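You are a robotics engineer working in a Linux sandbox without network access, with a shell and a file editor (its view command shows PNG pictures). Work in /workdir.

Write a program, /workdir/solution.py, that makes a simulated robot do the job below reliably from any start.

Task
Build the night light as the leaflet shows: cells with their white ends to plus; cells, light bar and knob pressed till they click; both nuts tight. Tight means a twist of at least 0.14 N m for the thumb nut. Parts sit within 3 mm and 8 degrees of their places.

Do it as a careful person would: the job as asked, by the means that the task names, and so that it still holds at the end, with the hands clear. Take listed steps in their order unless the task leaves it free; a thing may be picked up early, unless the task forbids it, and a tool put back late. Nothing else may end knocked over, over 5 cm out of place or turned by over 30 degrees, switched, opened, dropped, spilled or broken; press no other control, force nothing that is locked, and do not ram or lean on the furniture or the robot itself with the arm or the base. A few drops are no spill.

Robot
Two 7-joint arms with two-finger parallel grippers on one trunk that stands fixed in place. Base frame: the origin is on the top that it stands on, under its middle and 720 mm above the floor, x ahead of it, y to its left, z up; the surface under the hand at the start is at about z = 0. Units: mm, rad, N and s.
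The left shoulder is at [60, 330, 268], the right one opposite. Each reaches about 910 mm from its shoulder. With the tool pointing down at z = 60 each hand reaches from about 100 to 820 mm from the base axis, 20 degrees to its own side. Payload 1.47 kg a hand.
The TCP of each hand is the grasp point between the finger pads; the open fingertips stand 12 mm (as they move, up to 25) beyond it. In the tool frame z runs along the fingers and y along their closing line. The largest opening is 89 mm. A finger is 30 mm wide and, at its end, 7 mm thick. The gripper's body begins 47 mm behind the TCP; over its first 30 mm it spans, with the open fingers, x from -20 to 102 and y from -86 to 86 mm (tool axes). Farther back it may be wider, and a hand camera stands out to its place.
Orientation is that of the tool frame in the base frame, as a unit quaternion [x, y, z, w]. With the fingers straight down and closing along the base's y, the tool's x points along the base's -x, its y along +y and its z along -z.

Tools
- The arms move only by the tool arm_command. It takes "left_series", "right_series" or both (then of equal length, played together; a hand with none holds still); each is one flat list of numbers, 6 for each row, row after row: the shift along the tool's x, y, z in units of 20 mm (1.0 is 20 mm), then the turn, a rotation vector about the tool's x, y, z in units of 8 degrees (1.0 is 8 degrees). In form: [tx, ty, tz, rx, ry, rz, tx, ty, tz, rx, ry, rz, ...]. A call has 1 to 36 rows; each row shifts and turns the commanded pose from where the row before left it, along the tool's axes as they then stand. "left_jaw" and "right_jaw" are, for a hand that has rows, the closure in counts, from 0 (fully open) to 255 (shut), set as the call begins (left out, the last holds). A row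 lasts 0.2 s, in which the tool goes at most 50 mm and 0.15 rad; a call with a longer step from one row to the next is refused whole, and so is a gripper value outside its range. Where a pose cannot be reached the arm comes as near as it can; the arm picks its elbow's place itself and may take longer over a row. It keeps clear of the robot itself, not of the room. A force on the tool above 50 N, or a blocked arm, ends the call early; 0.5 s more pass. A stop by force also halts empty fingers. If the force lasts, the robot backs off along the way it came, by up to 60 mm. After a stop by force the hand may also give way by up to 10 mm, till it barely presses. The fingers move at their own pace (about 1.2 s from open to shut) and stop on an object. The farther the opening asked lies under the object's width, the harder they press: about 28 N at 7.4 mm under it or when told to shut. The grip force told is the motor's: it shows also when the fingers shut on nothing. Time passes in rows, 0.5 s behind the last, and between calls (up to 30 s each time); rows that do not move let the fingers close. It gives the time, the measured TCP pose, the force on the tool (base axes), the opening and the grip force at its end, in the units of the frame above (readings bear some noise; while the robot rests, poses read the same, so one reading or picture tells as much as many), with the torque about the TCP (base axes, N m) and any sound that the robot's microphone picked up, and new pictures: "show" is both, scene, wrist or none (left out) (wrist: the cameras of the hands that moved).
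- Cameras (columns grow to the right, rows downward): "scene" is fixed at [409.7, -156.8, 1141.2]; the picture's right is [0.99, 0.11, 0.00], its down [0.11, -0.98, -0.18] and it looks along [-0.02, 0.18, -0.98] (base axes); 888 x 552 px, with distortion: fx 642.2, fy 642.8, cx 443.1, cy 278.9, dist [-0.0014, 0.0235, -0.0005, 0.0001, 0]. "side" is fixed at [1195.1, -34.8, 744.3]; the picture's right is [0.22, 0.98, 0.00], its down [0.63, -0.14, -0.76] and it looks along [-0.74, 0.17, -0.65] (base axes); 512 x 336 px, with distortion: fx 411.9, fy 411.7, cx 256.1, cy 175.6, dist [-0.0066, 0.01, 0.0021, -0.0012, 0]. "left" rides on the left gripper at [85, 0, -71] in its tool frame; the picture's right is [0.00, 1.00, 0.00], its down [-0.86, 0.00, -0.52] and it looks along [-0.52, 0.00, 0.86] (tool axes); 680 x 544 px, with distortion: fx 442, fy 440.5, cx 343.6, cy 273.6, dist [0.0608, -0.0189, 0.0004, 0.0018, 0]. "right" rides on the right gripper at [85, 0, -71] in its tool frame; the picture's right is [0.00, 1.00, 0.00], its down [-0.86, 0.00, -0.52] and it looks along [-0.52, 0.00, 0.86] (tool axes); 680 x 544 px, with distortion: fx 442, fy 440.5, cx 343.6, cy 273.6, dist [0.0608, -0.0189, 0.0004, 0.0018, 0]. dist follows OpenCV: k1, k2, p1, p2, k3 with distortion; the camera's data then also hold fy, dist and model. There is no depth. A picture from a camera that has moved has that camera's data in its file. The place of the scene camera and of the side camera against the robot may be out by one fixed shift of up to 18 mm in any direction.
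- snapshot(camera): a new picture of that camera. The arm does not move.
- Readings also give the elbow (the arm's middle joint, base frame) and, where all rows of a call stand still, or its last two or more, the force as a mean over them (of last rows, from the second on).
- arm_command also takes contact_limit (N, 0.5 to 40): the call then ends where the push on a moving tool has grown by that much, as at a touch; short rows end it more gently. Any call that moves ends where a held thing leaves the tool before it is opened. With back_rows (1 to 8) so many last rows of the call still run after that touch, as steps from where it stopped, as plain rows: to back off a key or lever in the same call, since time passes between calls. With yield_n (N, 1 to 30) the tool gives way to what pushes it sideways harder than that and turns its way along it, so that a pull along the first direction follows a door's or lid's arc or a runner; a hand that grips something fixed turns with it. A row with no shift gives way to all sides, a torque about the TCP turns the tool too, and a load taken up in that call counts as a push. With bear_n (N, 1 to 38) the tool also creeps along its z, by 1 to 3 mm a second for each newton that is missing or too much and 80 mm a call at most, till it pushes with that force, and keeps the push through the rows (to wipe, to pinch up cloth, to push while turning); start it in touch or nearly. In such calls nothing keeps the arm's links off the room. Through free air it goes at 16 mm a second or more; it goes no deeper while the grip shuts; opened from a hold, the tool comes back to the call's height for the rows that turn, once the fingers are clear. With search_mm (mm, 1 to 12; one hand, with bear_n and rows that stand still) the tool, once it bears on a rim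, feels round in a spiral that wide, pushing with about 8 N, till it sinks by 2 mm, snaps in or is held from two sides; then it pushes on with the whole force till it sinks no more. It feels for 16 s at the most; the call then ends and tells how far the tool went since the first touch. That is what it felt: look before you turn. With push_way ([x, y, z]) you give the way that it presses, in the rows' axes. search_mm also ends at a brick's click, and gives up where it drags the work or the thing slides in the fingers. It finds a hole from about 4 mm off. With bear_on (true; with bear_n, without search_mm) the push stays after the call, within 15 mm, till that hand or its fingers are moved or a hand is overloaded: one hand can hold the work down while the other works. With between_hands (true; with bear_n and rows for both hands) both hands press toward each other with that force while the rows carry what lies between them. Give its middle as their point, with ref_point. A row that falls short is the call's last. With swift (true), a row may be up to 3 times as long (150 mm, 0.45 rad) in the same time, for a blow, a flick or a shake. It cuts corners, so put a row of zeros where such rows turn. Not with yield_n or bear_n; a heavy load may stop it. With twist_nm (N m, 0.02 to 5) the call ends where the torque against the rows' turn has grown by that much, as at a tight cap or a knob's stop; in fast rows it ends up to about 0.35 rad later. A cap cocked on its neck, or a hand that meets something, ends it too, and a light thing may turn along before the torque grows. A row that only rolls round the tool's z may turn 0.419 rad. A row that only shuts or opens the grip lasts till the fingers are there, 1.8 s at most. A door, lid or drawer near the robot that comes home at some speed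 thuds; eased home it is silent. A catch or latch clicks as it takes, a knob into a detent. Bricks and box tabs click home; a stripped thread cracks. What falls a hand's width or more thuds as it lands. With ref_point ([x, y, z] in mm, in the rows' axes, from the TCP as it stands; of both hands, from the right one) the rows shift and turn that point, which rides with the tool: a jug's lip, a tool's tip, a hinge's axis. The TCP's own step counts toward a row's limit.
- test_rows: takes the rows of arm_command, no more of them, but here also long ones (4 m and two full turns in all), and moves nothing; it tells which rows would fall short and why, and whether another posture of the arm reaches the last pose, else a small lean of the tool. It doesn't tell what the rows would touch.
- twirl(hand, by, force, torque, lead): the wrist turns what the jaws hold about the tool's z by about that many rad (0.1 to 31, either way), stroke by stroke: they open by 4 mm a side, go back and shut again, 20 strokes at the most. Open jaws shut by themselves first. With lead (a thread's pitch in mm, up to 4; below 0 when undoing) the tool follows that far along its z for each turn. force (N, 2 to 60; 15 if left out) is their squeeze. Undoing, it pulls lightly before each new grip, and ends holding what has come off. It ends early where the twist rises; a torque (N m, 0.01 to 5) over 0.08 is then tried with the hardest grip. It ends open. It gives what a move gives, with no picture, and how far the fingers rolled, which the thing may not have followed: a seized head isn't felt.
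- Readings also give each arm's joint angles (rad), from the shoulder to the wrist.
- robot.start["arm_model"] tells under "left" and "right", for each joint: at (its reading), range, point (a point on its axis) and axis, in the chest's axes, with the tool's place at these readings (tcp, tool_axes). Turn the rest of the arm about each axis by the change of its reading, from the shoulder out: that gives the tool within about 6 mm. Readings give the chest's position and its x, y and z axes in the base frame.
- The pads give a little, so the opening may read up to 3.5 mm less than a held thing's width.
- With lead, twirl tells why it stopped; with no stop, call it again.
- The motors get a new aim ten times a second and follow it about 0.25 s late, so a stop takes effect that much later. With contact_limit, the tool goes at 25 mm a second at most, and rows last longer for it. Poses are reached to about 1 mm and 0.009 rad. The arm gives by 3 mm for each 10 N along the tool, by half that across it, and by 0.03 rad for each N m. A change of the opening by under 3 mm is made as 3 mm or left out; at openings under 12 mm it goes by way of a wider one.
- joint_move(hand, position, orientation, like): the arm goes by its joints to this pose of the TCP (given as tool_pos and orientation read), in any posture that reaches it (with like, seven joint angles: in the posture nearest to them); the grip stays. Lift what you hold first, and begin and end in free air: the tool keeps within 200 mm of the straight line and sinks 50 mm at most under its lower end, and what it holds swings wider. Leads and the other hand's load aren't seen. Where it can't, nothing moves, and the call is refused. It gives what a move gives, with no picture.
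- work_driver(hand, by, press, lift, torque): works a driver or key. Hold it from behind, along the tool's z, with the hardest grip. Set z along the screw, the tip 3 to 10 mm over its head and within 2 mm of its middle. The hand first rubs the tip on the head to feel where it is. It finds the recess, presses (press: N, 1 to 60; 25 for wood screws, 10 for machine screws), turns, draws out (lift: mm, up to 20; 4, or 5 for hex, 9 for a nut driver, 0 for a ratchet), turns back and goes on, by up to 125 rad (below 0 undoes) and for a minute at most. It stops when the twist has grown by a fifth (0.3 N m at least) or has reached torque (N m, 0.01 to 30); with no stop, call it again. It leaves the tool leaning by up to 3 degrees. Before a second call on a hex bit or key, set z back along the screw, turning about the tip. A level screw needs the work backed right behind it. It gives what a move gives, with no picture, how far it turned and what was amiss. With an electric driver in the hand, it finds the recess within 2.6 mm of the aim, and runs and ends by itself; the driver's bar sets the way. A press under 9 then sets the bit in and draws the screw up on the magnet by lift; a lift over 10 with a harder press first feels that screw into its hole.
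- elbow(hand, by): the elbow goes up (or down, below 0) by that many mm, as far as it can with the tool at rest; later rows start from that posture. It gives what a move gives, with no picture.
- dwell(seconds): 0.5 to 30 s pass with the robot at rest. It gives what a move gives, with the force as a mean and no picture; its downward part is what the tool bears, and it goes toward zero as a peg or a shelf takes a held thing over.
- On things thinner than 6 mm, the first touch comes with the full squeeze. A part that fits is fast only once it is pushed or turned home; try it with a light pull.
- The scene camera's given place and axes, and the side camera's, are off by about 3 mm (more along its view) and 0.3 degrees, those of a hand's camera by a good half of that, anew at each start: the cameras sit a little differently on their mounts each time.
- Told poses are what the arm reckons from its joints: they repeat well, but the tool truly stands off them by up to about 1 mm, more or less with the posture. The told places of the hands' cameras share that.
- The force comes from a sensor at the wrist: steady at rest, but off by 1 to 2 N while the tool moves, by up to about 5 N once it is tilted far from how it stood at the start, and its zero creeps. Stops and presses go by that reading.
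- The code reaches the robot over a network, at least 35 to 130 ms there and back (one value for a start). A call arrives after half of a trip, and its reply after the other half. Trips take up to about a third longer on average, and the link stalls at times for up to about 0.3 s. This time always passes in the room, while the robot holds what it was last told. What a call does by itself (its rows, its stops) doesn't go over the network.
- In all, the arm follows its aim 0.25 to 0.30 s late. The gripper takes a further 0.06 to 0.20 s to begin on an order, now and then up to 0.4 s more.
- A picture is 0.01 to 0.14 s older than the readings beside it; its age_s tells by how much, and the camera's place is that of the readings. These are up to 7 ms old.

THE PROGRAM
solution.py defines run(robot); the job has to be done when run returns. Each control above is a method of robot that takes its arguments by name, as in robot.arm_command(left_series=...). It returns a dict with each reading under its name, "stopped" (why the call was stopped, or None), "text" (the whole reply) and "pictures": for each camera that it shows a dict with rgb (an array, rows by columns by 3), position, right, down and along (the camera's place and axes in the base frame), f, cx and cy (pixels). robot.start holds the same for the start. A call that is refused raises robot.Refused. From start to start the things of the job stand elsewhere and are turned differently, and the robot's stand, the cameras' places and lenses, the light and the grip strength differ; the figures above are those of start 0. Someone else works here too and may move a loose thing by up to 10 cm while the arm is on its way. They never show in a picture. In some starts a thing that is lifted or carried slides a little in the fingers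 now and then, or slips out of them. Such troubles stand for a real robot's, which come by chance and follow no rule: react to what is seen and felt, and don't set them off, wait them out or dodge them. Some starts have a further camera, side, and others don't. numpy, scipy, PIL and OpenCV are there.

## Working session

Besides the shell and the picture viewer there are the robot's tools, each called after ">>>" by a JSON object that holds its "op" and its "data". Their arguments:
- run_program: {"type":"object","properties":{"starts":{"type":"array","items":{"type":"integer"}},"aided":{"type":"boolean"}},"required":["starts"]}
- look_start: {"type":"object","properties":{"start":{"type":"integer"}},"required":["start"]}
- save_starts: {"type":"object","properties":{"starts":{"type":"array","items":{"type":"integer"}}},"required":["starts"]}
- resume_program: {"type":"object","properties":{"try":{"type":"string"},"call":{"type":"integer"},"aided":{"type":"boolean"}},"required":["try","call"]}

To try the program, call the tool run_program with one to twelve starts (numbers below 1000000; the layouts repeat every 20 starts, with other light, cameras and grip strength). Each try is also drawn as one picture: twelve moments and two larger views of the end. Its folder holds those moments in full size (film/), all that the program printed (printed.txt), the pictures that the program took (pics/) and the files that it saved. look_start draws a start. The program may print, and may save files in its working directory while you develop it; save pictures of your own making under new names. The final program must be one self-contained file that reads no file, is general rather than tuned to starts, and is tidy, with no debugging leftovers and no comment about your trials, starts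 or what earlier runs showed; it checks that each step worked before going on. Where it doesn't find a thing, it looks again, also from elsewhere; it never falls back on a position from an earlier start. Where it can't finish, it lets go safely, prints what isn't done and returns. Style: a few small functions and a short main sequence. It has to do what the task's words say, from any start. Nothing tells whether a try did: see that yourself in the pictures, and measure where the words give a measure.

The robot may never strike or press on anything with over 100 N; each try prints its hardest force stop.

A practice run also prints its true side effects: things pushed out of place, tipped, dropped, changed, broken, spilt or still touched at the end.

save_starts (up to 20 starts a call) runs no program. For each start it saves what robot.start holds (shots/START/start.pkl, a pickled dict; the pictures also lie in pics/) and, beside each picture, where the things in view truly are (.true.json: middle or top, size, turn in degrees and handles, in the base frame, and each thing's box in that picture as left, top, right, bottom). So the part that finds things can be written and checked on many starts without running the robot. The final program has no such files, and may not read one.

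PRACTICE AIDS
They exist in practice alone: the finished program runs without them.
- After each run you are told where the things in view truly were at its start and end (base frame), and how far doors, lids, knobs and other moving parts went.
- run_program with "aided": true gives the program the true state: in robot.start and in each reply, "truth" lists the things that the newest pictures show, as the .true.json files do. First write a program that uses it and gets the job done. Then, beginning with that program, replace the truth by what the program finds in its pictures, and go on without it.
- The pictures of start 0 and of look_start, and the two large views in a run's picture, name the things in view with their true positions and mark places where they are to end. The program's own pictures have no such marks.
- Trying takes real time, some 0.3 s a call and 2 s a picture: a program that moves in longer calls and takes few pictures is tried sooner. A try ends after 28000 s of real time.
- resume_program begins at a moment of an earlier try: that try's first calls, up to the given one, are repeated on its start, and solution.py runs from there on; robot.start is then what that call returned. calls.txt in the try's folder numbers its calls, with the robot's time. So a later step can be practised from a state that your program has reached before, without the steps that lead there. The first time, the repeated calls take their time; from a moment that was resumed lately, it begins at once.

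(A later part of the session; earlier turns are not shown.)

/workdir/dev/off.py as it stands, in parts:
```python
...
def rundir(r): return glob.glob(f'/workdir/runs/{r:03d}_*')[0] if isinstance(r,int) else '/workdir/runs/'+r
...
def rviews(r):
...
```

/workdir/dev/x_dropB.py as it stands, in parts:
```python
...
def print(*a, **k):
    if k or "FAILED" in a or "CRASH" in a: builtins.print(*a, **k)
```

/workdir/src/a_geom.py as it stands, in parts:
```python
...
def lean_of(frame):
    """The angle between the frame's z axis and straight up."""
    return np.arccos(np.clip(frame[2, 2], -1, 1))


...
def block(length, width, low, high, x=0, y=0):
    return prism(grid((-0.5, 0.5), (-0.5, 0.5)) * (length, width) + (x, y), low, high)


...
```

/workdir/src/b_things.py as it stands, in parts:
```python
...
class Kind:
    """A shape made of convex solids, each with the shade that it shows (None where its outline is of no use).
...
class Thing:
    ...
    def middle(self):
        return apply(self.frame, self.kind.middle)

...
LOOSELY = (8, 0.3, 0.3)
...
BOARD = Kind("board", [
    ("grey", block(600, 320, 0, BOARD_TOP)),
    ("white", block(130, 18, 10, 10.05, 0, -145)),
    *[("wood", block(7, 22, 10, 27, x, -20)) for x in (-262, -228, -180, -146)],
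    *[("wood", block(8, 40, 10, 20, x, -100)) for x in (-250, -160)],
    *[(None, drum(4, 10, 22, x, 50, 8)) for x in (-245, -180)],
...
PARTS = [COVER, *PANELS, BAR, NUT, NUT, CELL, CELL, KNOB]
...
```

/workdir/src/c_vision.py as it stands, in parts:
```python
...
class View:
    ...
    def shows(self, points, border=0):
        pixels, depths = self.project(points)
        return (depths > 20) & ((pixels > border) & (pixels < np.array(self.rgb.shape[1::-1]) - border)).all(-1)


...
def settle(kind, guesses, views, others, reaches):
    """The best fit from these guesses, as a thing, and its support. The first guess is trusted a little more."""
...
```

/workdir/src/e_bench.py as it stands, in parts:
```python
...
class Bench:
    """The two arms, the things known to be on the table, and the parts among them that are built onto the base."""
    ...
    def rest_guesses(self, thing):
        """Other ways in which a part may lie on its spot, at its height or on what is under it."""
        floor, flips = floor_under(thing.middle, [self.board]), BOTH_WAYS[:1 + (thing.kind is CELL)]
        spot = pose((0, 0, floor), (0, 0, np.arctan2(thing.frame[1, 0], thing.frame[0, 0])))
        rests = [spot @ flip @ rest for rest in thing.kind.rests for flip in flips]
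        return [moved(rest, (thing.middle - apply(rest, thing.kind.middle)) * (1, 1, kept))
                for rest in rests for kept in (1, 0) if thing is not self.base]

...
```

```bash
cd /workdir/dev; cat > n14.py <<'EOF'
from off import *
from multiprocessing import Pool
class B: pass
OLD=BAR
def mk(pegs): return Kind("light bar", [(None, block(139.7, 35.8, 6.8, 12.9)), *[("white", block(139.7, 35.8, z, z+0.1)) for z in (6.7,12.9)], *pegs, *OLD.solids[3:]], 3, OLD.slices, 10, OLD.rests, LOOSELY)
KS=[OLD,mk(OLD.solids[1:3]),mk([('yellow',c) for s,c in OLD.solids[1:3]])]
def job(r):
    global BAR
    out=[]
    try: vs=rviews(r)
    except Exception as e: return out
    L=open(rundir(r)+'/log.txt').readlines()
    for l in [l for l in L if 'refit light bar n2' in l][:2 if 'start122' not in r else 7]:
        c=int(l.split()[0][1:]); i=[n for n,v in enumerate(vs) if v.call==c]
        if not i or i[0]+1>=len(vs): continue
        i=i[0]; V=vs[i-1:i+1]; tr=[t for v in V for t in v.d['truth'] or [] if 'bar' in t['name']]
        T=vs[i].things; bar=[t for t in T if t.kind.name=='light bar']
        if not tr or not bar or norm(bar[0].middle-tr[0]['centre'])>8 or not all(v.shows(bar[0].middle[None],60)[0] for v in V): continue
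        b=B(); b.board=[t for t in T if t.kind is BOARD][0]; b.base=None; row=[]
        for K in KS:
            BAR=K; PARTS.append(K)
            f,sp=settle(K,[bar[0].frame,*Bench.rest_guesses(b,bar[0])],V,[t for t in T if t is not bar[0]],(5,3,1.5,.8))
            row.append((sp,norm(f.middle-tr[0]['centre']),np.degrees(lean_of(f.frame))-tr[0]['tilt']))
        out.append((r,c,tr[0]['tilt'],np.array(row)))
    return out
R=[d.split('/')[-1] for d in sorted(glob.glob('/workdir/runs/0[123]*')) if d.split('/')[-1][:3] in('019','020','029','032')]
with Pool(2) as p: A=[o for x in p.imap(job,R) for o in x]
for r,c,t,M in A:
    if t>90 or abs(M[:,2]).max()>2.5 or M[:,0].min()<.6: print(r,c,t,M.round(2).tolist())
M=np.array([a[3] for a in A if a[2]<90]); print(len(M),M.mean(0).round(2).tolist(),M.std(0).round(2).tolist())
EOF
OMP_NUM_THREADS=1 timeout 575 python n14.py
```

```text
019_start122 118 13 [[0.88, 0.92, 0.62], [0.96, 4.72, 153.81], [0.88, 0.95, 0.33]]
019_start122 148 180 [[0.84, 0.87, -2.52], [0.84, 0.88, -2.59], [0.77, 0.87, -2.55]]
019_start122 163 180 [[0.85, 1.53, -11.86], [0.86, 1.57, -11.83], [0.78, 1.57, -11.84]]
019_start122 180 180 [[0.94, 2.46, -1.85], [0.94, 2.37, -0.58], [0.89, 2.39, -0.78]]
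019_start122 193 180 [[0.89, 2.53, -1.25], [0.89, 2.56, -1.32], [0.82, 2.59, -1.6]]
019_start122 206 180 [[0.88, 2.15, -0.48], [0.87, 2.18, -0.41], [0.81, 2.29, -5.39]]
019_start123 92 11 [[0.83, 1.49, 0.11], [0.87, 4.24, 157.8], [0.84, 1.47, 0.12]]
019_start125 124 16 [[0.88, 0.95, 0.09], [0.94, 4.52, 148.57], [0.88, 0.94, -0.21]]
019_start129 27 22 [[0.56, 1.11, -0.37], [0.86, 5.05, 136.46], [0.78, 5.05, 136.47]]
019_start136 251 0 [[0.77, 1.41, 1.04], [0.87, 4.85, 172.03], [0.78, 1.31, 1.12]]
019_start136 355 0 [[0.79, 2.06, 1.64], [0.85, 6.73, 178.35], [0.79, 2.08, 1.63]]
019_start139 120 3 [[0.81, 0.62, 0.44], [0.94, 5.36, 173.41], [0.81, 0.61, 0.42]]
020_start142 164 13 [[0.79, 0.94, 0.64], [0.91, 5.81, 153.38], [0.8, 0.95, 0.64]]
020_start142 194 0 [[0.86, 1.36, 0.44], [0.9, 6.1, 179.74], [0.85, 1.35, 0.27]]
020_start143 156 11 [[0.88, 0.62, 0.67], [0.92, 4.37, 157.19], [0.89, 0.56, 0.68]]
020_start145 148 27 [[0.91, 0.88, -0.48], [0.96, 5.43, 126.76], [0.91, 0.84, -0.64]]
020_start147 29 28 [[0.78, 1.17, 0.05], [0.76, 5.27, 125.63], [0.7, 5.34, 125.46]]
020_start148 171 0 [[0.76, 0.72, 0.3], [0.93, 5.56, 179.88], [0.81, 5.58, 179.85]]
020_start148 194 0 [[0.91, 1.08, 0.27], [0.95, 5.85, 179.77], [0.91, 1.09, 0.28]]
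020_start150 137 9 [[0.72, 0.78, -0.17], [0.84, 8.24, 155.39], [0.72, 0.8, -0.15]]
020_start150 160 0 [[0.87, 1.26, 0.15], [0.93, 5.93, 179.64], [0.87, 1.25, 0.34]]
020_start151 24 4 [[0.82, 1.4, 0.14], [0.87, 8.09, 164.57], [0.82, 1.42, 0.11]]
020_start151 141 4 [[0.89, 1.12, 0.5], [0.93, 5.51, 171.43], [0.89, 1.12, 0.49]]
020_start155 124 22 [[0.74, 1.13, 0.25], [0.81, 5.66, 135.79], [0.74, 1.12, 0.23]]
029_start163 141 11 [[0.89, 1.47, 0.93], [0.94, 6.16, 156.93], [0.89, 1.53, 0.92]]
029_start164 146 24 [[0.85, 2.16, 1.81], [0.91, 7.13, 130.25], [0.86, 2.2, 1.63]]
029_start166 101 0 [[0.87, 0.7, 0.4], [0.93, 5.62, 179.81], [0.87, 0.81, 0.26]]
029_start166 172 0 [[0.9, 0.59, 0.55], [0.96, 5.24, 179.56], [0.9, 0.59, 0.53]]
029_start169 126 22 [[0.73, 0.27, 0.84], [0.89, 4.78, 132.05], [0.82, 4.75, 132.1]]
029_start170 149 9 [[0.86, 1.45, -0.56], [0.89, 7.72, 159.28], [0.87, 1.61, -0.24]]
029_start170 173 0 [[0.82, 1.9, 0.28], [0.88, 6.41, 179.61], [0.82, 1.88, 0.05]]
029_start172 39 4 [[0.65, 0.54, 0.27], [0.92, 6.96, 164.0], [0.84, 7.01, 163.97]]
029_start174 139 24 [[0.77, 2.69, 1.74], [0.86, 7.83, 129.95], [0.79, 2.79, 1.66]]
029_start175 206 22 [[0.7, 1.56, 0.16], [0.8, 5.42, 135.97], [0.69, 1.53, 0.12]]
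029_start176 115 0 [[0.9, 0.52, 0.63], [0.96, 5.1, 179.63], [0.91, 0.49, 0.47]]
029_start177 30 4 [[0.85, 0.48, 0.59], [0.94, 4.68, 171.23], [0.85, 0.5, 0.59]]
029_start177 144 4 [[0.81, 0.39, 0.72], [0.87, 4.72, 171.29], [0.8, 0.39, 0.75]]
029_start178 235 0 [[0.74, 3.46, 0.9], [0.84, 8.15, 179.14], [0.75, 3.46, 0.83]]
032_start122 24 180 [[0.86, 2.42, -13.16], [0.86, 2.4, -13.15], [0.79, 2.04, -12.86]]
032_start122 41 180 [[0.81, 1.98, -11.11], [0.84, 1.84, -11.27], [0.79, 1.82, -11.27]]
032_start122 79 180 [[0.86, 2.01, -0.57], [0.86, 2.02, -2.81], [0.81, 2.04, -2.81]]
032_start122 88 180 [[0.85, 1.61, -11.31], [0.87, 2.79, -1.18], [0.82, 2.82, -1.13]]
44 [[0.82, 1.22, 0.51], [0.88, 4.72, 120.1], [0.83, 1.77, 17.21]] [[0.08, 0.61, 0.51], [0.06, 2.2, 70.87], [0.07, 1.5, 47.2]]
```

```bash
cd /workdir; ls; wc -l src/*; cat mk.sh; cat src/a_geom.py src/b_things.py
```

```text
dev
fk.sh
lg.sh
mk.sh
mont.py
pics
pr.sh
res.sh
runs
shots
solution.py
src
start0
tr.sh
truth.py
v
  100 src/a_geom.py
  218 src/b_things.py
  288 src/c_vision.py
  172 src/d_arm.py
  249 src/e_bench.py
  450 src/f_steps.py
 1477 total
#!/bin/bash
cd /workdir
if [ "$1" = final ]; then cat src/*.py > solution.py; else cat src/*.py dev/dbg.py $1 > solution.py; fi
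python -m pyflakes solution.py 2>/dev/null; python -c "import ast;ast.parse(open('solution.py').read())"; wc -l solution.py
python dev/smoke.py 2>&1 | tail -3
"""Builds the night light kit: cells, light bar, cover, thumb nuts, knob and the three panels.

Every thing is a set of coloured convex solids. The hand cameras find it by its colours and fit its edges; grasps and
paths are chosen clear of all solids; each part is measured again in the fingers before it is put in its place.
Frames are 4x4 matrices in the robot's base frame; units are mm, rad and N.
"""
from collections import namedtuple
from functools import lru_cache
from itertools import product
from operator import itemgetter

import cv2
import numpy as np
from numpy import pi
from numpy.linalg import inv, norm
from scipy.ndimage import binary_dilation, distance_transform_edt
from scipy.spatial import ConvexHull
from scipy.spatial.distance import cdist
from scipy.spatial.transform import Rotation


# ---------------------------------------------------------------------------------------------------------- geometry

first = itemgetter(0)


def pose(place=(0, 0, 0), turn=(0, 0, 0)):
    """The frame at a place, turned by a rotation vector."""
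    frame = np.eye(4)
    frame[:3, :3], frame[:3, 3] = cv2.Rodrigues(np.array(turn, float))[0], place
    return frame


def turn_of(frame):
    return Rotation.from_matrix(frame[:3, :3]).as_rotvec()


def apply(frame, points):
    return np.asarray(points, float) @ frame[:3, :3].T + frame[:3, 3]


def moved(frame, shift=(0, 0, 0), turn=(0, 0, 0)):
    """The frame shifted, and turned about its own origin, in the base's axes."""
    return pose(frame[:3, 3] + shift, turn) @ pose(-frame[:3, 3]) @ frame


def raised(frame, height):
    return moved(frame, (0, 0, height))


def downward(place, yaw, tilt=0.0):
    """A tool frame with the fingers down and the camera on the side that yaw points to; tilt raises the camera."""
    return pose(place, (0, 0, yaw)) @ pose(turn=(pi, 0, 0)) @ pose(turn=(0, tilt, 0))


def yaw_of(frame):
    """The heading of the frame's x axis, for an upright frame and for a downward one."""
    return np.arctan2(-frame[0, 1] * np.sign(frame[2, 2]), frame[1, 1] * np.sign(frame[2, 2]))


def lean_of(frame):
    """The angle between the frame's z axis and straight up."""
    return np.arccos(np.clip(frame[2, 2], -1, 1))


def levelled(frame, middle, axis):
    """The frame turned about its x or z axis (0 or 2) through the middle, till y is level and the third axis points up."""
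    turns = [pose(middle, np.eye(3)[axis] * angle) @ pose(-middle) for angle in np.arange(0, 2 * pi, 0.02)]
    return frame @ max(turns, key=lambda turn: (frame @ turn)[2, 2 - axis])


def grid(*axes):
    return np.stack(np.meshgrid(*axes, indexing="ij"), -1).reshape(-1, len(axes))


def prism(outline, low, high):
    return np.array([(x, y, z) for x, y in outline for z in (low, high)], float)


def block(length, width, low, high, x=0, y=0):
    return prism(grid((-0.5, 0.5), (-0.5, 0.5)) * (length, width) + (x, y), low, high)


def circle(radius, x=0, y=0, sides=20):
    angles = np.arange(sides) * 2 * pi / sides
    return np.column_stack([x + radius * np.cos(angles), y + radius * np.sin(angles)])


def drum(radius, low, high, x=0, y=0, sides=20):
    return prism(circle(radius, x, y, sides), low, high)


def rounded(length, width, radius):
    corners = grid((-1, 1), (-1, 1)) * (length / 2 - radius, width / 2 - radius)
    return np.vstack([circle(radius, x, y, 8) for x, y in corners])


def sheet(outline, back=-2, front=2):
    """A flat upright piece whose outline is given in x and z."""
    return prism(outline, back, front)[:, [0, 2, 1]]


# ------------------------------------------------------------------------------------------------------------ things

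class Kind:
    """A shape made of convex solids, each with the shade that it shows (None where its outline is of no use).

    It is searched for by its slices (shades and planes) at about the height level. rests are the frames in which it may
    lie, seen from an upright one on the same spot; play tells how far its height, roll and pitch may differ from those.
    """

    def __init__(self, name, solids, step, slices=(), level=0, rests=(np.eye(4),), play=(0.5, 1e-4, 1e-4), least=1):
        self.name, self.solids, self.step, self.least = name, solids, step, least
        self.slices, self.level, self.rests, self.play = slices, level, rests, play
        hulls = [ConvexHull(corners) for _, corners in solids]
        faces = [np.unique(hull.equations.round(5), axis=0) for hull in hulls]
        self.planes = np.array([np.resize(planes, (max(map(len, faces)), 4)) for planes in faces])
        self.shades = np.array([str(shade) for shade, _ in solids])
        self.corners = [hull.points[hull.vertices] for hull in hulls]
        edges = [self.edge_points(hull) for hull in hulls]
        self.points, self.along, self.face_a, self.face_b = np.vstack(edges).transpose(1, 0, 2)
        self.point_shades = np.repeat(self.shades, [len(points) for points in edges])
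        self.surface = np.vstack([self.points, *self.corners])
        self.middle, self.half = (self.surface.max(0) + self.surface.min(0)) / 2, np.ptp(self.surface, axis=0) / 2
        self.radius = norm(self.surface - self.middle, axis=1).max()

    def edge_points(self, hull):
        """Points along a solid's edges, each with its edge's direction and the normals of the faces that meet there."""
        rows = []
        for face, side in product(range(len(hull.simplices)), range(3)):
            other = hull.neighbors[face, side]
            normals = hull.equations[[face, other], :3]
            start, end = hull.points[np.delete(hull.simplices[face], side)]
            length = norm(end - start)
            if face < other and normals[0] @ normals[1] < 0.9999 and length > 0.5:
                count = max(self.least, round(length / self.step))
                rows += [(start + (end - start) * (n + 0.5) / count, (end - start) / length, *normals)
                         for n in range(count)]
        return np.array(rows)

    def outside(self, points):
        """How far each point lies outside each solid (below 0 inside)."""
        return (np.tensordot(points, self.planes[..., :3], (1, 2)) + self.planes[..., 3]).max(-1)

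    def crossed(self, eye, points, grown, which=slice(None)):
        """Whether the line from the eye to each point passes through one of the solids."""
        planes = self.planes[which]
        height = planes[..., :3] @ eye + planes[..., 3] - grown
        rate = np.tensordot(points - eye, planes[..., :3], (1, 2)) + 1e-9
        share = -height / rate
        enters, leaves = np.where(rate < 0, share, 0).max(-1), np.where(rate > 0, share, 1).min(-1)
        return ((enters > 0) & (enters < np.minimum(leaves, 1))).any(-1)


class Thing:
    """A kind at a frame."""

    def __init__(self, kind, frame=np.eye(4)):
        self.kind, self.frame = kind, frame

    @property
    def middle(self):
        return apply(self.frame, self.kind.middle)

    def local(self, points):
        return (points - self.frame[:3, 3]) @ self.frame[:3, :3]

    def room_to(self, other, limit):
        """How far it is from another thing, up to the limit (below 0 where they overlap)."""
        if norm(self.middle - other.middle) < self.kind.radius + other.kind.radius + limit:
            for one, two in ((self, other), (other, self)):
                points = two.local(apply(one.frame, one.kind.surface))
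                near = (abs(points - two.kind.middle) < two.kind.half + limit).all(1)
                limit = two.kind.outside(points[near]).min(initial=limit)
        return limit


def tipped(angles, headings, height):
    """Frames leant by the angles toward so many headings, about a point at that height."""
    return [pose((0, 0, height + 3), (-y, x, 0)) @ pose((0, 0, -height))
            for angle in angles for x, y in circle(angle, sides=headings)]


def overturned(middle, quarters, height):
    """The frame rolled by quarter turns about its x axis, with the point that was middle high now at that height."""
    return pose((0, 0, height), (quarters * pi / 2, 0, 0)) @ pose((0, 0, -middle))


def flat(height):
    return pose((0, 0, height))


def panel(name, shade, pieces):
    solids = [(shade, sheet(piece)) for piece in [grid((-TAB / 2, TAB / 2), (0, SLOT_DEPTH)), *pieces]]
    return Kind(name, solids, 3, [(shade, pose((0, 0, 40), (pi / 2, 0, 0)))], BOARD_TOP, play=(0.5, 0.02, 0.002), least=4)


def peak(x, half, foot, top):
    return [(x - half, foot), (x + half, foot), (x, top)]


HALF_TURN = pose(turn=(0, 0, pi))
BOTH_WAYS = [np.eye(4), HALF_TURN]
ON_SIDE = [2, 0, 1]
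KNOB_FLIP, NUT_FLIP, BAR_FLIP = overturned(16.3, 2, 0), overturned(14, 2, 0), overturned(14.8, 2, 0)
COVER_FLIPS = [overturned(19, quarters, height) for quarters, height in ((1, 29.3), (2, 19), (3, 29.3))]
LOOSELY = (8, 0.3, 0.3)
BOARD_TOP = 10
STAND_PLACES = [(205, -90), (205, -5), (205, 80)]
TAB, SLOT_DEPTH, LED_PITCH = 70, 8, 12

BOARD = Kind("board", [
    ("grey", block(600, 320, 0, BOARD_TOP)),
    ("white", block(130, 18, 10, 10.05, 0, -145)),
    *[("wood", block(7, 22, 10, 27, x, -20)) for x in (-262, -228, -180, -146)],
    *[("wood", block(8, 40, 10, 20, x, -100)) for x in (-250, -160)],
    *[(None, drum(4, 10, 22, x, 50, 8)) for x in (-245, -180)],
    *[("wood", block(60, 5, 10, 22, x, y + side)) for x, y in STAND_PLACES for side in (-4.8, 4.8)],
], 8, [("grey", flat(10))], 0, BOTH_WAYS)

LEAFLET = Kind("leaflet", [
    ("grey", prism([(-96, 0), (96, 0), (55, 267), (53, 267)], -210, 210)[:, ON_SIDE]),
], 10, [("grey", pose((0, -21.5, 133.5), (np.arctan2(267, 149), 0, 0)))])

PLATE = [
    ("wood", prism(rounded(190, 94, 4), 0, 10)),
    *[(None, drum(2.5, 10, 58, x, 18, 8)) for x in (-84, 84)],
    ("white", drum(6.8, 10, 14, 0, -30)),
    (None, drum(3, 13, 22, 0, -30, 8)),
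]

BASE = Kind("base", [
    *PLATE,
    ("dark", block(116, 12.9, 10, 13, 0, 18)),
    *[("dark", block(12.4, 16, 10, 30, x, 18)) for x in (-64, 64)],
    (None, block(6, 12, 10, 28, 0, 18)),
    *[(None, block(6, 20, 10, 22, x, 18)) for x in (-46.5, -12.5, 12.5, 46.5)],
    *[("white", block(8.9, 2.05, 10.1, 10.2, x, 1)) for x in (-46.5, -12.5, 12.5, 46.5)],
    *[("white", block(2.05, 8.9, 10.1, 10.2, x, 1)) for x in (-12.5, 46.5)],
], 3, [("wood", flat(10)), ("dark", flat(14))], BOARD_TOP, BOTH_WAYS, least=5)

COVER = Kind("cover", [
    ("wood", np.vstack([prism(rounded(190, 58.5, 2.5), 0, 37.3), prism(rounded(189, 57, 2.5), 37.3, 38)])),
    *[("dark", block(70.4, 4.3, 37.95, 38.05, 0, y)) for y in (-15, 0, 15)],
    *[("dark", drum(3.15, 37.95, 38.05, x, 0, 12)) for x in (-84, 84)],
], 3, [("wood", flat(38)), ("dark", flat(38))], BOARD_TOP, [np.eye(4), *COVER_FLIPS], (0.5, 0.01, 0.01))

COVERED_BASE = Kind("base", PLATE + [(shade, corners + (0, 18, 10)) for shade, corners in COVER.solids], 3,
                    [("wood", flat(10)), ("wood", flat(48)), ("dark", flat(48))], BOARD_TOP, BOTH_WAYS, least=5)

BAR = Kind("light bar", [
    ("white", block(139.7, 35.8, 6.7, 13)),
    *[(None, block(4, 4, 0, 7, x)) for x in (-64, 64)],
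    *[("yellow", block(4.4, 4.4, 13, 14.8, x, y)) for x, y in grid(np.arange(-3, 4) * LED_PITCH, (-13, 0, 13))],
], 3, [("white", flat(13))], 10, [np.eye(4), *tipped([0.3], 4, 10), BAR_FLIP], LOOSELY)

CELL = Kind("cell", [
    ("green", drum(6.8, -24.4, 12.2, 0, 6.9, 16)[:, ON_SIDE]),
    ("white", drum(7.0, 12.2, 24.4, 0, 6.9, 16)[:, ON_SIDE]),
], 2, [("green", flat(7)), ("white", flat(7))], 6, [np.eye(4), *tipped([0.25], 2, 7)], LOOSELY)

KNOB = Kind("knob", [
    ("dark", np.vstack([drum(10.5, 0, 15.3), drum(9.2, 15.3, 16.3)])),
], 2, [("dark", flat(8))], 8, [np.eye(4), *tipped([0.6], 4, 8), *tipped([pi / 2], 8, 8)], (5, 0.25, 0.25))

NUT = Kind("thumb nut", [
    (None, np.vstack([drum(11, 5, 13.4), drum(10, 13.4, 14)])),
    ("yellow", drum(11.3, 13.3, 13.4)),
    ("yellow", drum(10.3, 4.9, 5)),
    (None, drum(7, 0, 5, sides=10)),
    ("dark", drum(3.05, 13.95, 14.05, sides=12)),
], 2, [("yellow", flat(13.35))], 20, [flat(12), np.eye(4), NUT_FLIP, *tipped([0.9, pi / 2], 8, 7.5)], (3, 0.02, 0.02))

PANELS = [
    panel("forest panel", "green", [grid((-50, 50), (8, 26)), *[peak(x, 9.8, 26, top) for x, top in (
        (-36, 48.5), (-14, 55.5), (14, 55.5), (36, 48.5))]]),
    panel("mountain panel", "blue", [grid((-50, 50), (8, 43)), peak(0, 28.5, 43, 82.5), *[
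        [(50 * side, 43), (31 * side, 65), (8 * side, 43)] for side in (-1, 1)]]),
    panel("sun panel", "yellow", [np.vstack([grid((-50, 50), (8,)), circle(50, 0, 66, 48)])]),
]
PARTS = [COVER, *PANELS, BAR, NUT, NUT, CELL, CELL, KNOB]
SMALL = [CELL, KNOB, NUT]

CLEARING = Kind("clearing", [(None, drum(45, BOARD_TOP + 5, 40))], 10)
UNSEEN = Kind("unseen", [(None, block(800, 1200, 0, 270, 515))], 20)
TABLE = Kind("table", [(None, block(4000, 4000, -100, 0))], 4000)
STAND = Kind("robot", [("plain", drum(radius, 0, top, x, y, 12)) for radius, top, x, y in (
    (66, 10, 60, -330), (66, 10, 60, 330), (52, 170, 60, -330), (52, 170, 60, 330), (42, 140, 0, 0), (18, 700, 0, 0))], 10)
BERTH = Kind("berth", [(None, drum(*size, 60, y, 16)) for size in ((74, 15, 330), (86, 60, 100)) for y in (-330, 330)], 10)


def tip_reach(gap):
    """How far the fingertips stand beyond the TCP at this opening."""
    return np.sqrt(55 ** 2 - ((gap - 17.5) / 2) ** 2) - 29.7


def mirrored(solids):
    return [(shade, corners * (1, side, 1)) for shade, corners in solids for side in (-1, 1)]


OPEN = 88.9
OPEN_FINGERS = Kind("fingers", mirrored([
    ("dark", sheet(rounded(29.5, 34, 2.9) + (0, -5.5), 44.45, 46.4)),
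    ("dark", sheet(rounded(31.2, 44, 2.9) + (0, -9.5), 46.15, 51.55)),
    ("dark", block(15.8, 6, -48, 1.2, 0, 55.25)),
]), 1.5)


@lru_cache(None)
def hand_kind(gap):
    """The gripper and its camera at this opening, in the tool frame."""
    tip, half = tip_reach(gap), gap / 2
    finger = np.vstack([sheet(rounded(31, 39, 3) + (0, tip - 19.3), half, half + 7),
                        block(16, 14, tip - 11, tip - 11, 0, half + 7), block(20, 20, tip - 62, tip - 55, 0, half + 22)])
    knuckles = block(32, half + 42, -90, tip - 58, 0, half / 2 + 21)
    body = [block(58, 100, -160, -47, 8.5), block(72, 36, -105, -53, 66), block(40, 80, -125, -83, -38),
            drum(50, -260, -160, sides=12)]
    return Kind("hand", mirrored([("dark", finger), (None, knuckles)]) + [(None, corners) for corners in body], 3)
```

```bash
cd /workdir; cat src/c_vision.py
```

```text
# ------------------------------------------------------------------------------------------------------------ vision

SURE, LIKELY, GLARE = 0.6, 0.45, 250
WORK_AREA = (40, 820), (-500, 500)
SHADES = {  # each is higher on a thing of that colour than around it
    "white": lambda r, g, b: np.minimum(np.minimum(r, g), b),
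    "dark": lambda r, g, b: -np.maximum(np.maximum(r, g), b),
    "grey": lambda r, g, b: b - r,
    "blue": lambda r, g, b: b - r,
    "wood": lambda r, g, b: r - (g + b) / 2,
    "green": lambda r, g, b: g - r,
    "yellow": lambda r, g, b: 0.6 * (r + g - b),
}


class View:
    """A picture of a hand's camera, with the camera's frame and the hand that shows in it."""

    def __init__(self, picture, frame, hand):
        self.rgb, self.frame, self.hand, self.shades = picture["rgb"], frame, hand, {}
        self.focus = picture["f"]
        self.lens = np.array([[picture["f"], 0, picture["cx"]], [0, picture["fy"], picture["cy"]], [0, 0, 1]])
        self.distortion = np.array(picture["dist"], float)

    @property
    def eye(self):
        return self.frame[:3, 3]

    def move(self, correction):
        self.frame, self.hand = correction @ self.frame, [Thing(part.kind, correction @ part.frame) for part in self.hand]

    def shade(self, name):
        """The picture in one shade, freed of distortion."""
        if name not in self.shades:
            image = cv2.GaussianBlur(SHADES[name](*cv2.split(self.rgb.astype(np.float32))), (0, 0), 0.6)
            maps = cv2.initUndistortRectifyMap(self.lens, self.distortion, None, self.lens, image.shape[::-1], 5)
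            self.shades[name] = cv2.remap(image, *maps, cv2.INTER_CUBIC, borderValue=np.nan)
        return self.shades[name]

    def project(self, points):
        """The pixels of points, and their depths."""
        scaled = (points - self.eye) @ self.frame[:3, :3] @ self.lens.T
        return scaled[..., :2] / np.maximum(scaled[..., 2:], 1), scaled[..., 2]

    def shows(self, points, border=0):
        pixels, depths = self.project(points)
        return (depths > 20) & ((pixels > border) & (pixels < np.array(self.rgb.shape[1::-1]) - border)).all(-1)


def sample(image, pixels):
    return cv2.remap(image, pixels.astype(np.float32), None, cv2.INTER_LINEAR, borderValue=np.nan)


def in_line(view, thing, other):
    """Whether the other thing may cover this one in the view, or show right behind it."""
    rays = np.array([thing.middle, other.middle]) - view.eye
    ranges = norm(rays, axis=1)
    widths = np.arcsin(np.minimum(np.array([thing.kind.radius, other.kind.radius]) / ranges, 1))
    return widths[1] > 1.5 or np.arccos(np.clip(rays[0] @ rays[1] / ranges.prod(), -1, 1)) < widths.sum()


def outline(view, thing, others):
    """The thing's edge points that stand out in the view, with the outward normal across the line of sight at each."""
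    kind, eye = thing.kind, thing.local(view.eye)
    rays = kind.points - eye
    on_rim = ((kind.face_a * rays).sum(1) > 0) != ((kind.face_b * rays).sum(1) > 0)
    index = np.flatnonzero(on_rim & (kind.point_shades != "None") & view.shows(apply(thing.frame, kind.points), 12))
    rays = rays[index] / norm(rays[index], axis=1)[:, None]
    normals = np.cross(rays, kind.along[index])
    lengthwise = norm(normals, axis=1)
    normals *= (np.sign((normals * (kind.face_a + kind.face_b)[index]).sum(1)) / (lengthwise + 1e-9))[:, None]
    points, rays, normals = apply(thing.frame, kind.points[index]), *(np.array([rays, normals]) @ thing.frame[:3, :3].T)
    clear, shades = lengthwise > 0.3, kind.point_shades[index]
    if kind is BAR and len(index):
        clear &= (shades == "white") | (sample(view.shade("white"), view.project(points[None])[0])[0] < GLARE)
    for other in [thing, *(other for other in others if in_line(view, thing, other))]:
        eye, grown = other.local(view.eye), 1 if other in view.hand or (other.kind in PANELS and other is not thing) else -0.3
        clear &= ~other.kind.crossed(eye, other.local(points - 2 * rays), grown)
        for shade in set(shades) & set(other.kind.shades):
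            chosen = shades == shade
            behind = other.local((points + 1.2 * normals + 150 * rays)[chosen])
            clear[chosen] &= ~other.kind.crossed(eye, behind, 0, other.kind.shades == shade)
    return index[clear], points[clear], normals[clear]


def find_edges(view, thing, others, reach):
    """For each outline point, the plane through the eye and the nearest edge of its shade, within reach mm.

    Rows hold the point in the thing's frame, the plane, the edge's strength (0 to 1) and the size of a pixel there.
    """
    index, points, normals = outline(view, thing, others)
    if not len(index):
        return np.zeros((0, 9))
    pixels, depths = view.project(points)
    across = (normals @ view.frame[:3, :3])[:, :2]
    across /= norm(across, axis=1)[:, None]
    span = max(2.0, reach * view.focus / np.median(depths))
    offsets = np.arange(-np.ceil(span) - 1.5, np.ceil(span) + 1.6, 0.5)
    profiles, shades = np.zeros((len(index), len(offsets))), thing.kind.point_shades[index]
    for shade in set(shades):
        chosen = shades == shade
        profiles[chosen] = sample(view.shade(shade), pixels[chosen, None] + offsets[:, None] * across[chosen, None])
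    falls, offsets = np.nan_to_num(profiles[:, :-4] - profiles[:, 4:]), offsets[2:-2]
    peaks = falls[:, 1:-1] * (falls[:, 1:-1] >= np.maximum(falls[:, :-2], falls[:, 2:]))
    best = 1 + (peaks * np.exp(-0.5 * (offsets[1:-1] / span) ** 2)).argmax(1)
    before, fall, after = np.take_along_axis(falls, best[:, None] + (-1, 0, 1), 1).T
    offset = offsets[best] + 0.5 * np.clip((before - after) / np.minimum(2 * (before - 2 * fall + after), -1e-6), -1, 1)
    strength = np.clip((fall - 3) / 12, 0, 1) * (fall >= np.maximum(before, after))
    lines = np.column_stack([across, -(across * pixels).sum(1) - offset]) @ view.lens @ view.frame[:3, :3].T
    lines /= norm(lines, axis=1)[:, None]
    return np.column_stack([thing.kind.points[index], lines, -lines @ view.eye, strength, depths / view.focus])


def stiffness(shifts, turns, frame=np.eye(4)):
    """The weight of a belief about a frame, from how far it may be off along and about the axes of a frame."""
    axes = np.kron(np.eye(2), frame[:3, :3])
    return axes @ np.diag(1 / np.square([*shifts, *turns])) @ axes.T


def fit(kind, guess, belief, views, others, reaches=(3, 1.5, 0.8)):
    """The frame near the guess at which the kind's outline lies on edges, and the share of the outline that does."""
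    frame = guess
    for reach in reaches:
        edges = np.vstack([find_edges(view, Thing(kind, frame), [*others, *view.hand], reach) for view in views])
        normals, strength, noise = edges[:, 3:6], edges[:, 7], np.hypot(0.6 * edges[:, 8], 0.2)
        for _ in range(4):
            points = apply(frame, edges[:, :3])
            misses = (points * normals).sum(1) + edges[:, 6]
            weights = strength / (1 + (misses / np.maximum(reach / 2, noise)) ** 2) ** 2 / (3 * noise) ** 2
            rates = np.hstack([normals, np.cross(points - frame[:3, 3], normals)])
            drift = np.r_[(frame - guess)[:3, 3], turn_of(frame @ inv(guess))]
            step = np.linalg.solve(belief + rates.T * weights @ rates, -belief @ drift - rates.T @ (weights * misses))
            frame = moved(frame, step[:3], step[3:])
    return frame, (strength * np.exp(-0.25 * (misses / noise) ** 2)).sum() / (len(edges) + 5)


def mask_of(view, kind, others):
    """An image that is NaN where the view shows the robot, or a known thing that could be taken for the kind."""
    mask = np.zeros(view.rgb.shape[:2], np.float32)
    for other in [*others, *view.hand]:
        for shade, corners in zip(other.kind.shades, other.kind.corners):
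            pixels, depths = view.project(apply(other.frame, corners))
            if depths.min() > 5 and (shade == kind.slices[0][0] or other.kind.name in ("hand", "leaflet", "robot")):
                hull = cv2.convexHull(np.int32(pixels))
                cv2.polylines(cv2.fillConvexPoly(mask, hull, np.nan), [hull], True, np.nan, 5)
    return mask


def contrast_pairs(kind, shade, plane):
    """Pairs of points in a plane through the kind, one just inside and one just outside its solids of that shade."""
    span = np.arange(-1.6 * kind.radius - 10, 1.6 * kind.radius + 10, kind.step)
    points = apply(plane, grid(span, span, [0]))
    inside = (kind.outside(points)[:, kind.shades == shade].min(1) < 0.1).reshape(len(span), -1)
    depths, nearest = distance_transform_edt(binary_dilation(inside), return_indices=True)
    points, chosen = points.reshape(len(span), -1, 3), inside & (depths < 4.5)
    return np.random.default_rng(0).permutation(np.stack([points[chosen], points[tuple(nearest)][chosen]], 1))[:60]


def likely_places(kind, views, others, count):
    """The upright frames at which the kind's outline shows the most contrast, the best first."""
    step, masks = kind.step, [mask_of(view, kind, others) for view in views]
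    border = int(1.6 * kind.radius / step) + 8
    xs, ys = (np.arange(low - border * step, high + border * step, step) for low, high in WORK_AREA)

    @lru_cache(None)
    def layer(shade, height):
        places = grid(xs, ys, [height]).reshape(len(xs), len(ys), 3)
        seen = np.array([sample(view.shade(shade) + mask, view.project(places)[0]) for view, mask in zip(views, masks)])
        mean = cv2.divide(np.nansum(seen, 0), np.isfinite(seen).sum(0, np.float32))
        return np.maximum(mean, np.nanpercentile(mean, 90)) if kind is KNOB else mean

    def shifted(shade, point):
        row, column, level = np.round(point / (step, step, 2 * step)).astype(int) + (border, border, 0)
        return layer(shade, 2 * step * level)[row:row + len(xs) - 2 * border, column:column + len(ys) - 2 * border]

    yaws = np.linspace(0, 2 * pi, 1 if kind in (KNOB, NUT) else 48, endpoint=False)
    scores = np.zeros((len(yaws), len(xs) - 2 * border, len(ys) - 2 * border), np.float32)
    for shade, plane in kind.slices:
        pairs = contrast_pairs(kind, shade, plane)
        for score, yaw in zip(scores, yaws):
            for inner, outer in apply(pose((0, 0, kind.level), (0, 0, yaw)), pairs):
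                score += cv2.patchNaNs(shifted(shade, inner) - shifted(shade, outer), 0).clip(-40, 40) / len(pairs)
    best, found = scores.max(0), []
    for board in (other for other in others if other.kind is BOARD):
        places = board.local(grid(xs[border:-border], ys[border:-border], [0]))
        best[(abs(places[:, :2]) > BOARD.half[:2] + 200).any(1).reshape(best.shape)] = -99
    for _ in range(count):
        row, column = np.unravel_index(best.argmax(), best.shape)
        found.append(pose((xs[row + border], ys[column + border], 0), (0, 0, yaws[scores[:, row, column].argmax()])))
        cv2.circle(best, (int(column), int(row)), 4, -99, -1)
    return found


def tumbled(kind, places, views, others, seed):
    """The frame near these places, turned any way, in which a flat kind shows the most contrast along its outline."""
    (shade, plane), dice, count = kind.slices[0], np.random.default_rng(seed), 3000
    images = [view.shade(shade) + mask_of(view, kind, others) for view in views]
    inner, outer = (contrast_pairs(kind, shade, plane) - kind.middle).transpose(1, 0, 2)
    turns = Rotation.random(count, random_state=seed)
    middles = np.resize([apply(place, kind.middle) for place in places], (count, 3))
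    for spread in np.geomspace(1, 0.04, 14):
        turns = Rotation.from_rotvec(dice.normal(0, 0.4 * spread, (count, 3))) * turns
        middles = middles + dice.normal(0, 20 * spread, (count, 3))
        pairs = np.vstack([inner * (1 - spread * dice.random((len(inner), 1))), outer + 2 * spread * (outer - inner)])
        points = middles[:, None] + pairs @ turns.as_matrix().transpose(0, 2, 1)
        seen = np.array([np.split(sample(image, view.project(points)[0]), 2, 1) for view, image in zip(views, images)])
        scores = np.nan_to_num(seen[:, 0] - seen[:, 1]).clip(-40, 40).mean((0, 2)) + points[..., 2].min(1).clip(max=0)
        best = np.resize(np.argsort(-scores)[:int(30 + 300 * spread)], count)
        turns, middles = turns[best], middles[best]
    return pose(middles[0], turns[0].as_rotvec()) @ pose(-kind.middle)


def is_possible(thing, other):
    """Whether the thing can be there beside the other one: not the same, not sunk in, nor small and half inside it."""
    if other.kind is thing.kind:
        return norm(thing.middle - other.middle) > 10
    if other.kind in (TABLE, BOARD) and thing.room_to(other, 0) < -6:
        return False
    gaps = other.kind.outside(other.local(thing.middle[None]))[0, other.kind.shades != "None"]
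    return thing.kind not in SMALL or gaps.min(initial=99) > 3


def shows_pegs(bar, views):
    """Whether the views show pegs near the light bar's ends, as they do when it lies upside down."""
    spots = apply(bar.frame, [grid(x + np.arange(-2, 3), np.arange(-2, 3), [10]) for x in (-63, 63)])
    shades = np.vstack([sample(view.shade("white"), view.project(spots)[0]) for view in views])
    return np.nansum(np.sign(0.75 * shades.max(1) - shades.min(1))) > 0


def settle(kind, guesses, views, others, reaches):
    """The best fit from these guesses, as a thing, and its support. The first guess is trusted a little more."""
    def tried(guess, play=kind.play, bonus=0.0, reaches=reaches):
        belief = stiffness((20, 20, play[0]), (*play[1:], 0.3), pose(turn=(0, 0, yaw_of(guess))))
        frame, support = fit(kind, guess, belief, views, others, reaches)
        thing, fallen = Thing(kind, frame), lean_of(frame) > 1
        support *= all(is_possible(thing, other) for other in others)
        support *= kind is not BAR or shows_pegs(thing, views) == fallen
        return support + bonus - 0.04 * (kind is COVER and fallen), thing, support

    fits = [tried(guesses[0], bonus=0.03, reaches=reaches[-2:]), tried(guesses[0], bonus=0.03), *map(tried, guesses[1:])]
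    best = max(fits, key=first)
    if kind is BAR:
        best = max(best, *(tried(best[1].frame @ pose((n * LED_PITCH, 0, 0))) for n in (0, -1, 1)), key=first)
    if kind in PARTS:
        best = max(best, tried(best[1].frame, LOOSELY, -0.05), key=first)
    return best[1:]


def floor_under(point, boards):
    return BOARD_TOP * any((abs(board.local(point)[:2]) < BOARD.half[:2] + 1).all() for board in boards)


def search(kind, views, others):
    """Things of this kind that the views seem to show, each with its support, the best first."""
    found, boards = [], [other for other in others if other.kind is BOARD]
    places, reaches = likely_places(kind, views, others, 6), (2 * kind.step, kind.step, 2, 1)
    for place in places:
        if kind in (COVER, *PANELS) and place[:3, 0] @ boards[0].frame[:3, 0] < 0:
            place = place @ HALF_TURN
        guesses = [raised(place, floor_under(apply(place, kind.middle), boards)) @ rest for rest in kind.rests]
        found.append(settle(kind, guesses, views, others, reaches))
    for seed in range(4 * (kind in PANELS)):
        if max(support for _, support in found) < SURE + 0.05:
            found.append(settle(kind, [tumbled(kind, places, views, others, seed)], views, others, reaches))
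    return sorted(found, key=lambda pair: -pair[1])


def hole_vote(knob, views):
    """Above 0 where the views show a hole in the knob's underside or none in its top; below 0 the other way round."""
    vote = 0
    for view, (height, side) in product(views, ((0, -1), (16, 1))):
        eye = knob.local(view.eye) - (0, 0, height)
        if side * eye[2] > 0.25 * norm(eye):
            rings = apply(knob.frame, [drum(radius, height, height) for radius in (1, 2, 3, 5)])
            shades = sample(view.shade("dark"), view.project(rings)[0])
            vote += side * np.nan_to_num(0.1 - min(abs(np.diff(shades, axis=0) / np.median(shades)).mean(), 0.2))
    return vote


def align(views, board, others):
    """Shifts each view so that all agree on where the board is."""
    belief = stiffness((3, 3, 0.01), (1e-4, 1e-4, 0.003))
    seen = [fit(BOARD, board.frame, belief, [view], others, (8, 5, 3, 2))[0] for view in views]
    board.frame = moved(board.frame, np.mean([frame - board.frame for frame in seen], 0)[:3, 3])
    for view, frame in zip(views, seen):
        view.move(board.frame @ inv(frame))
```

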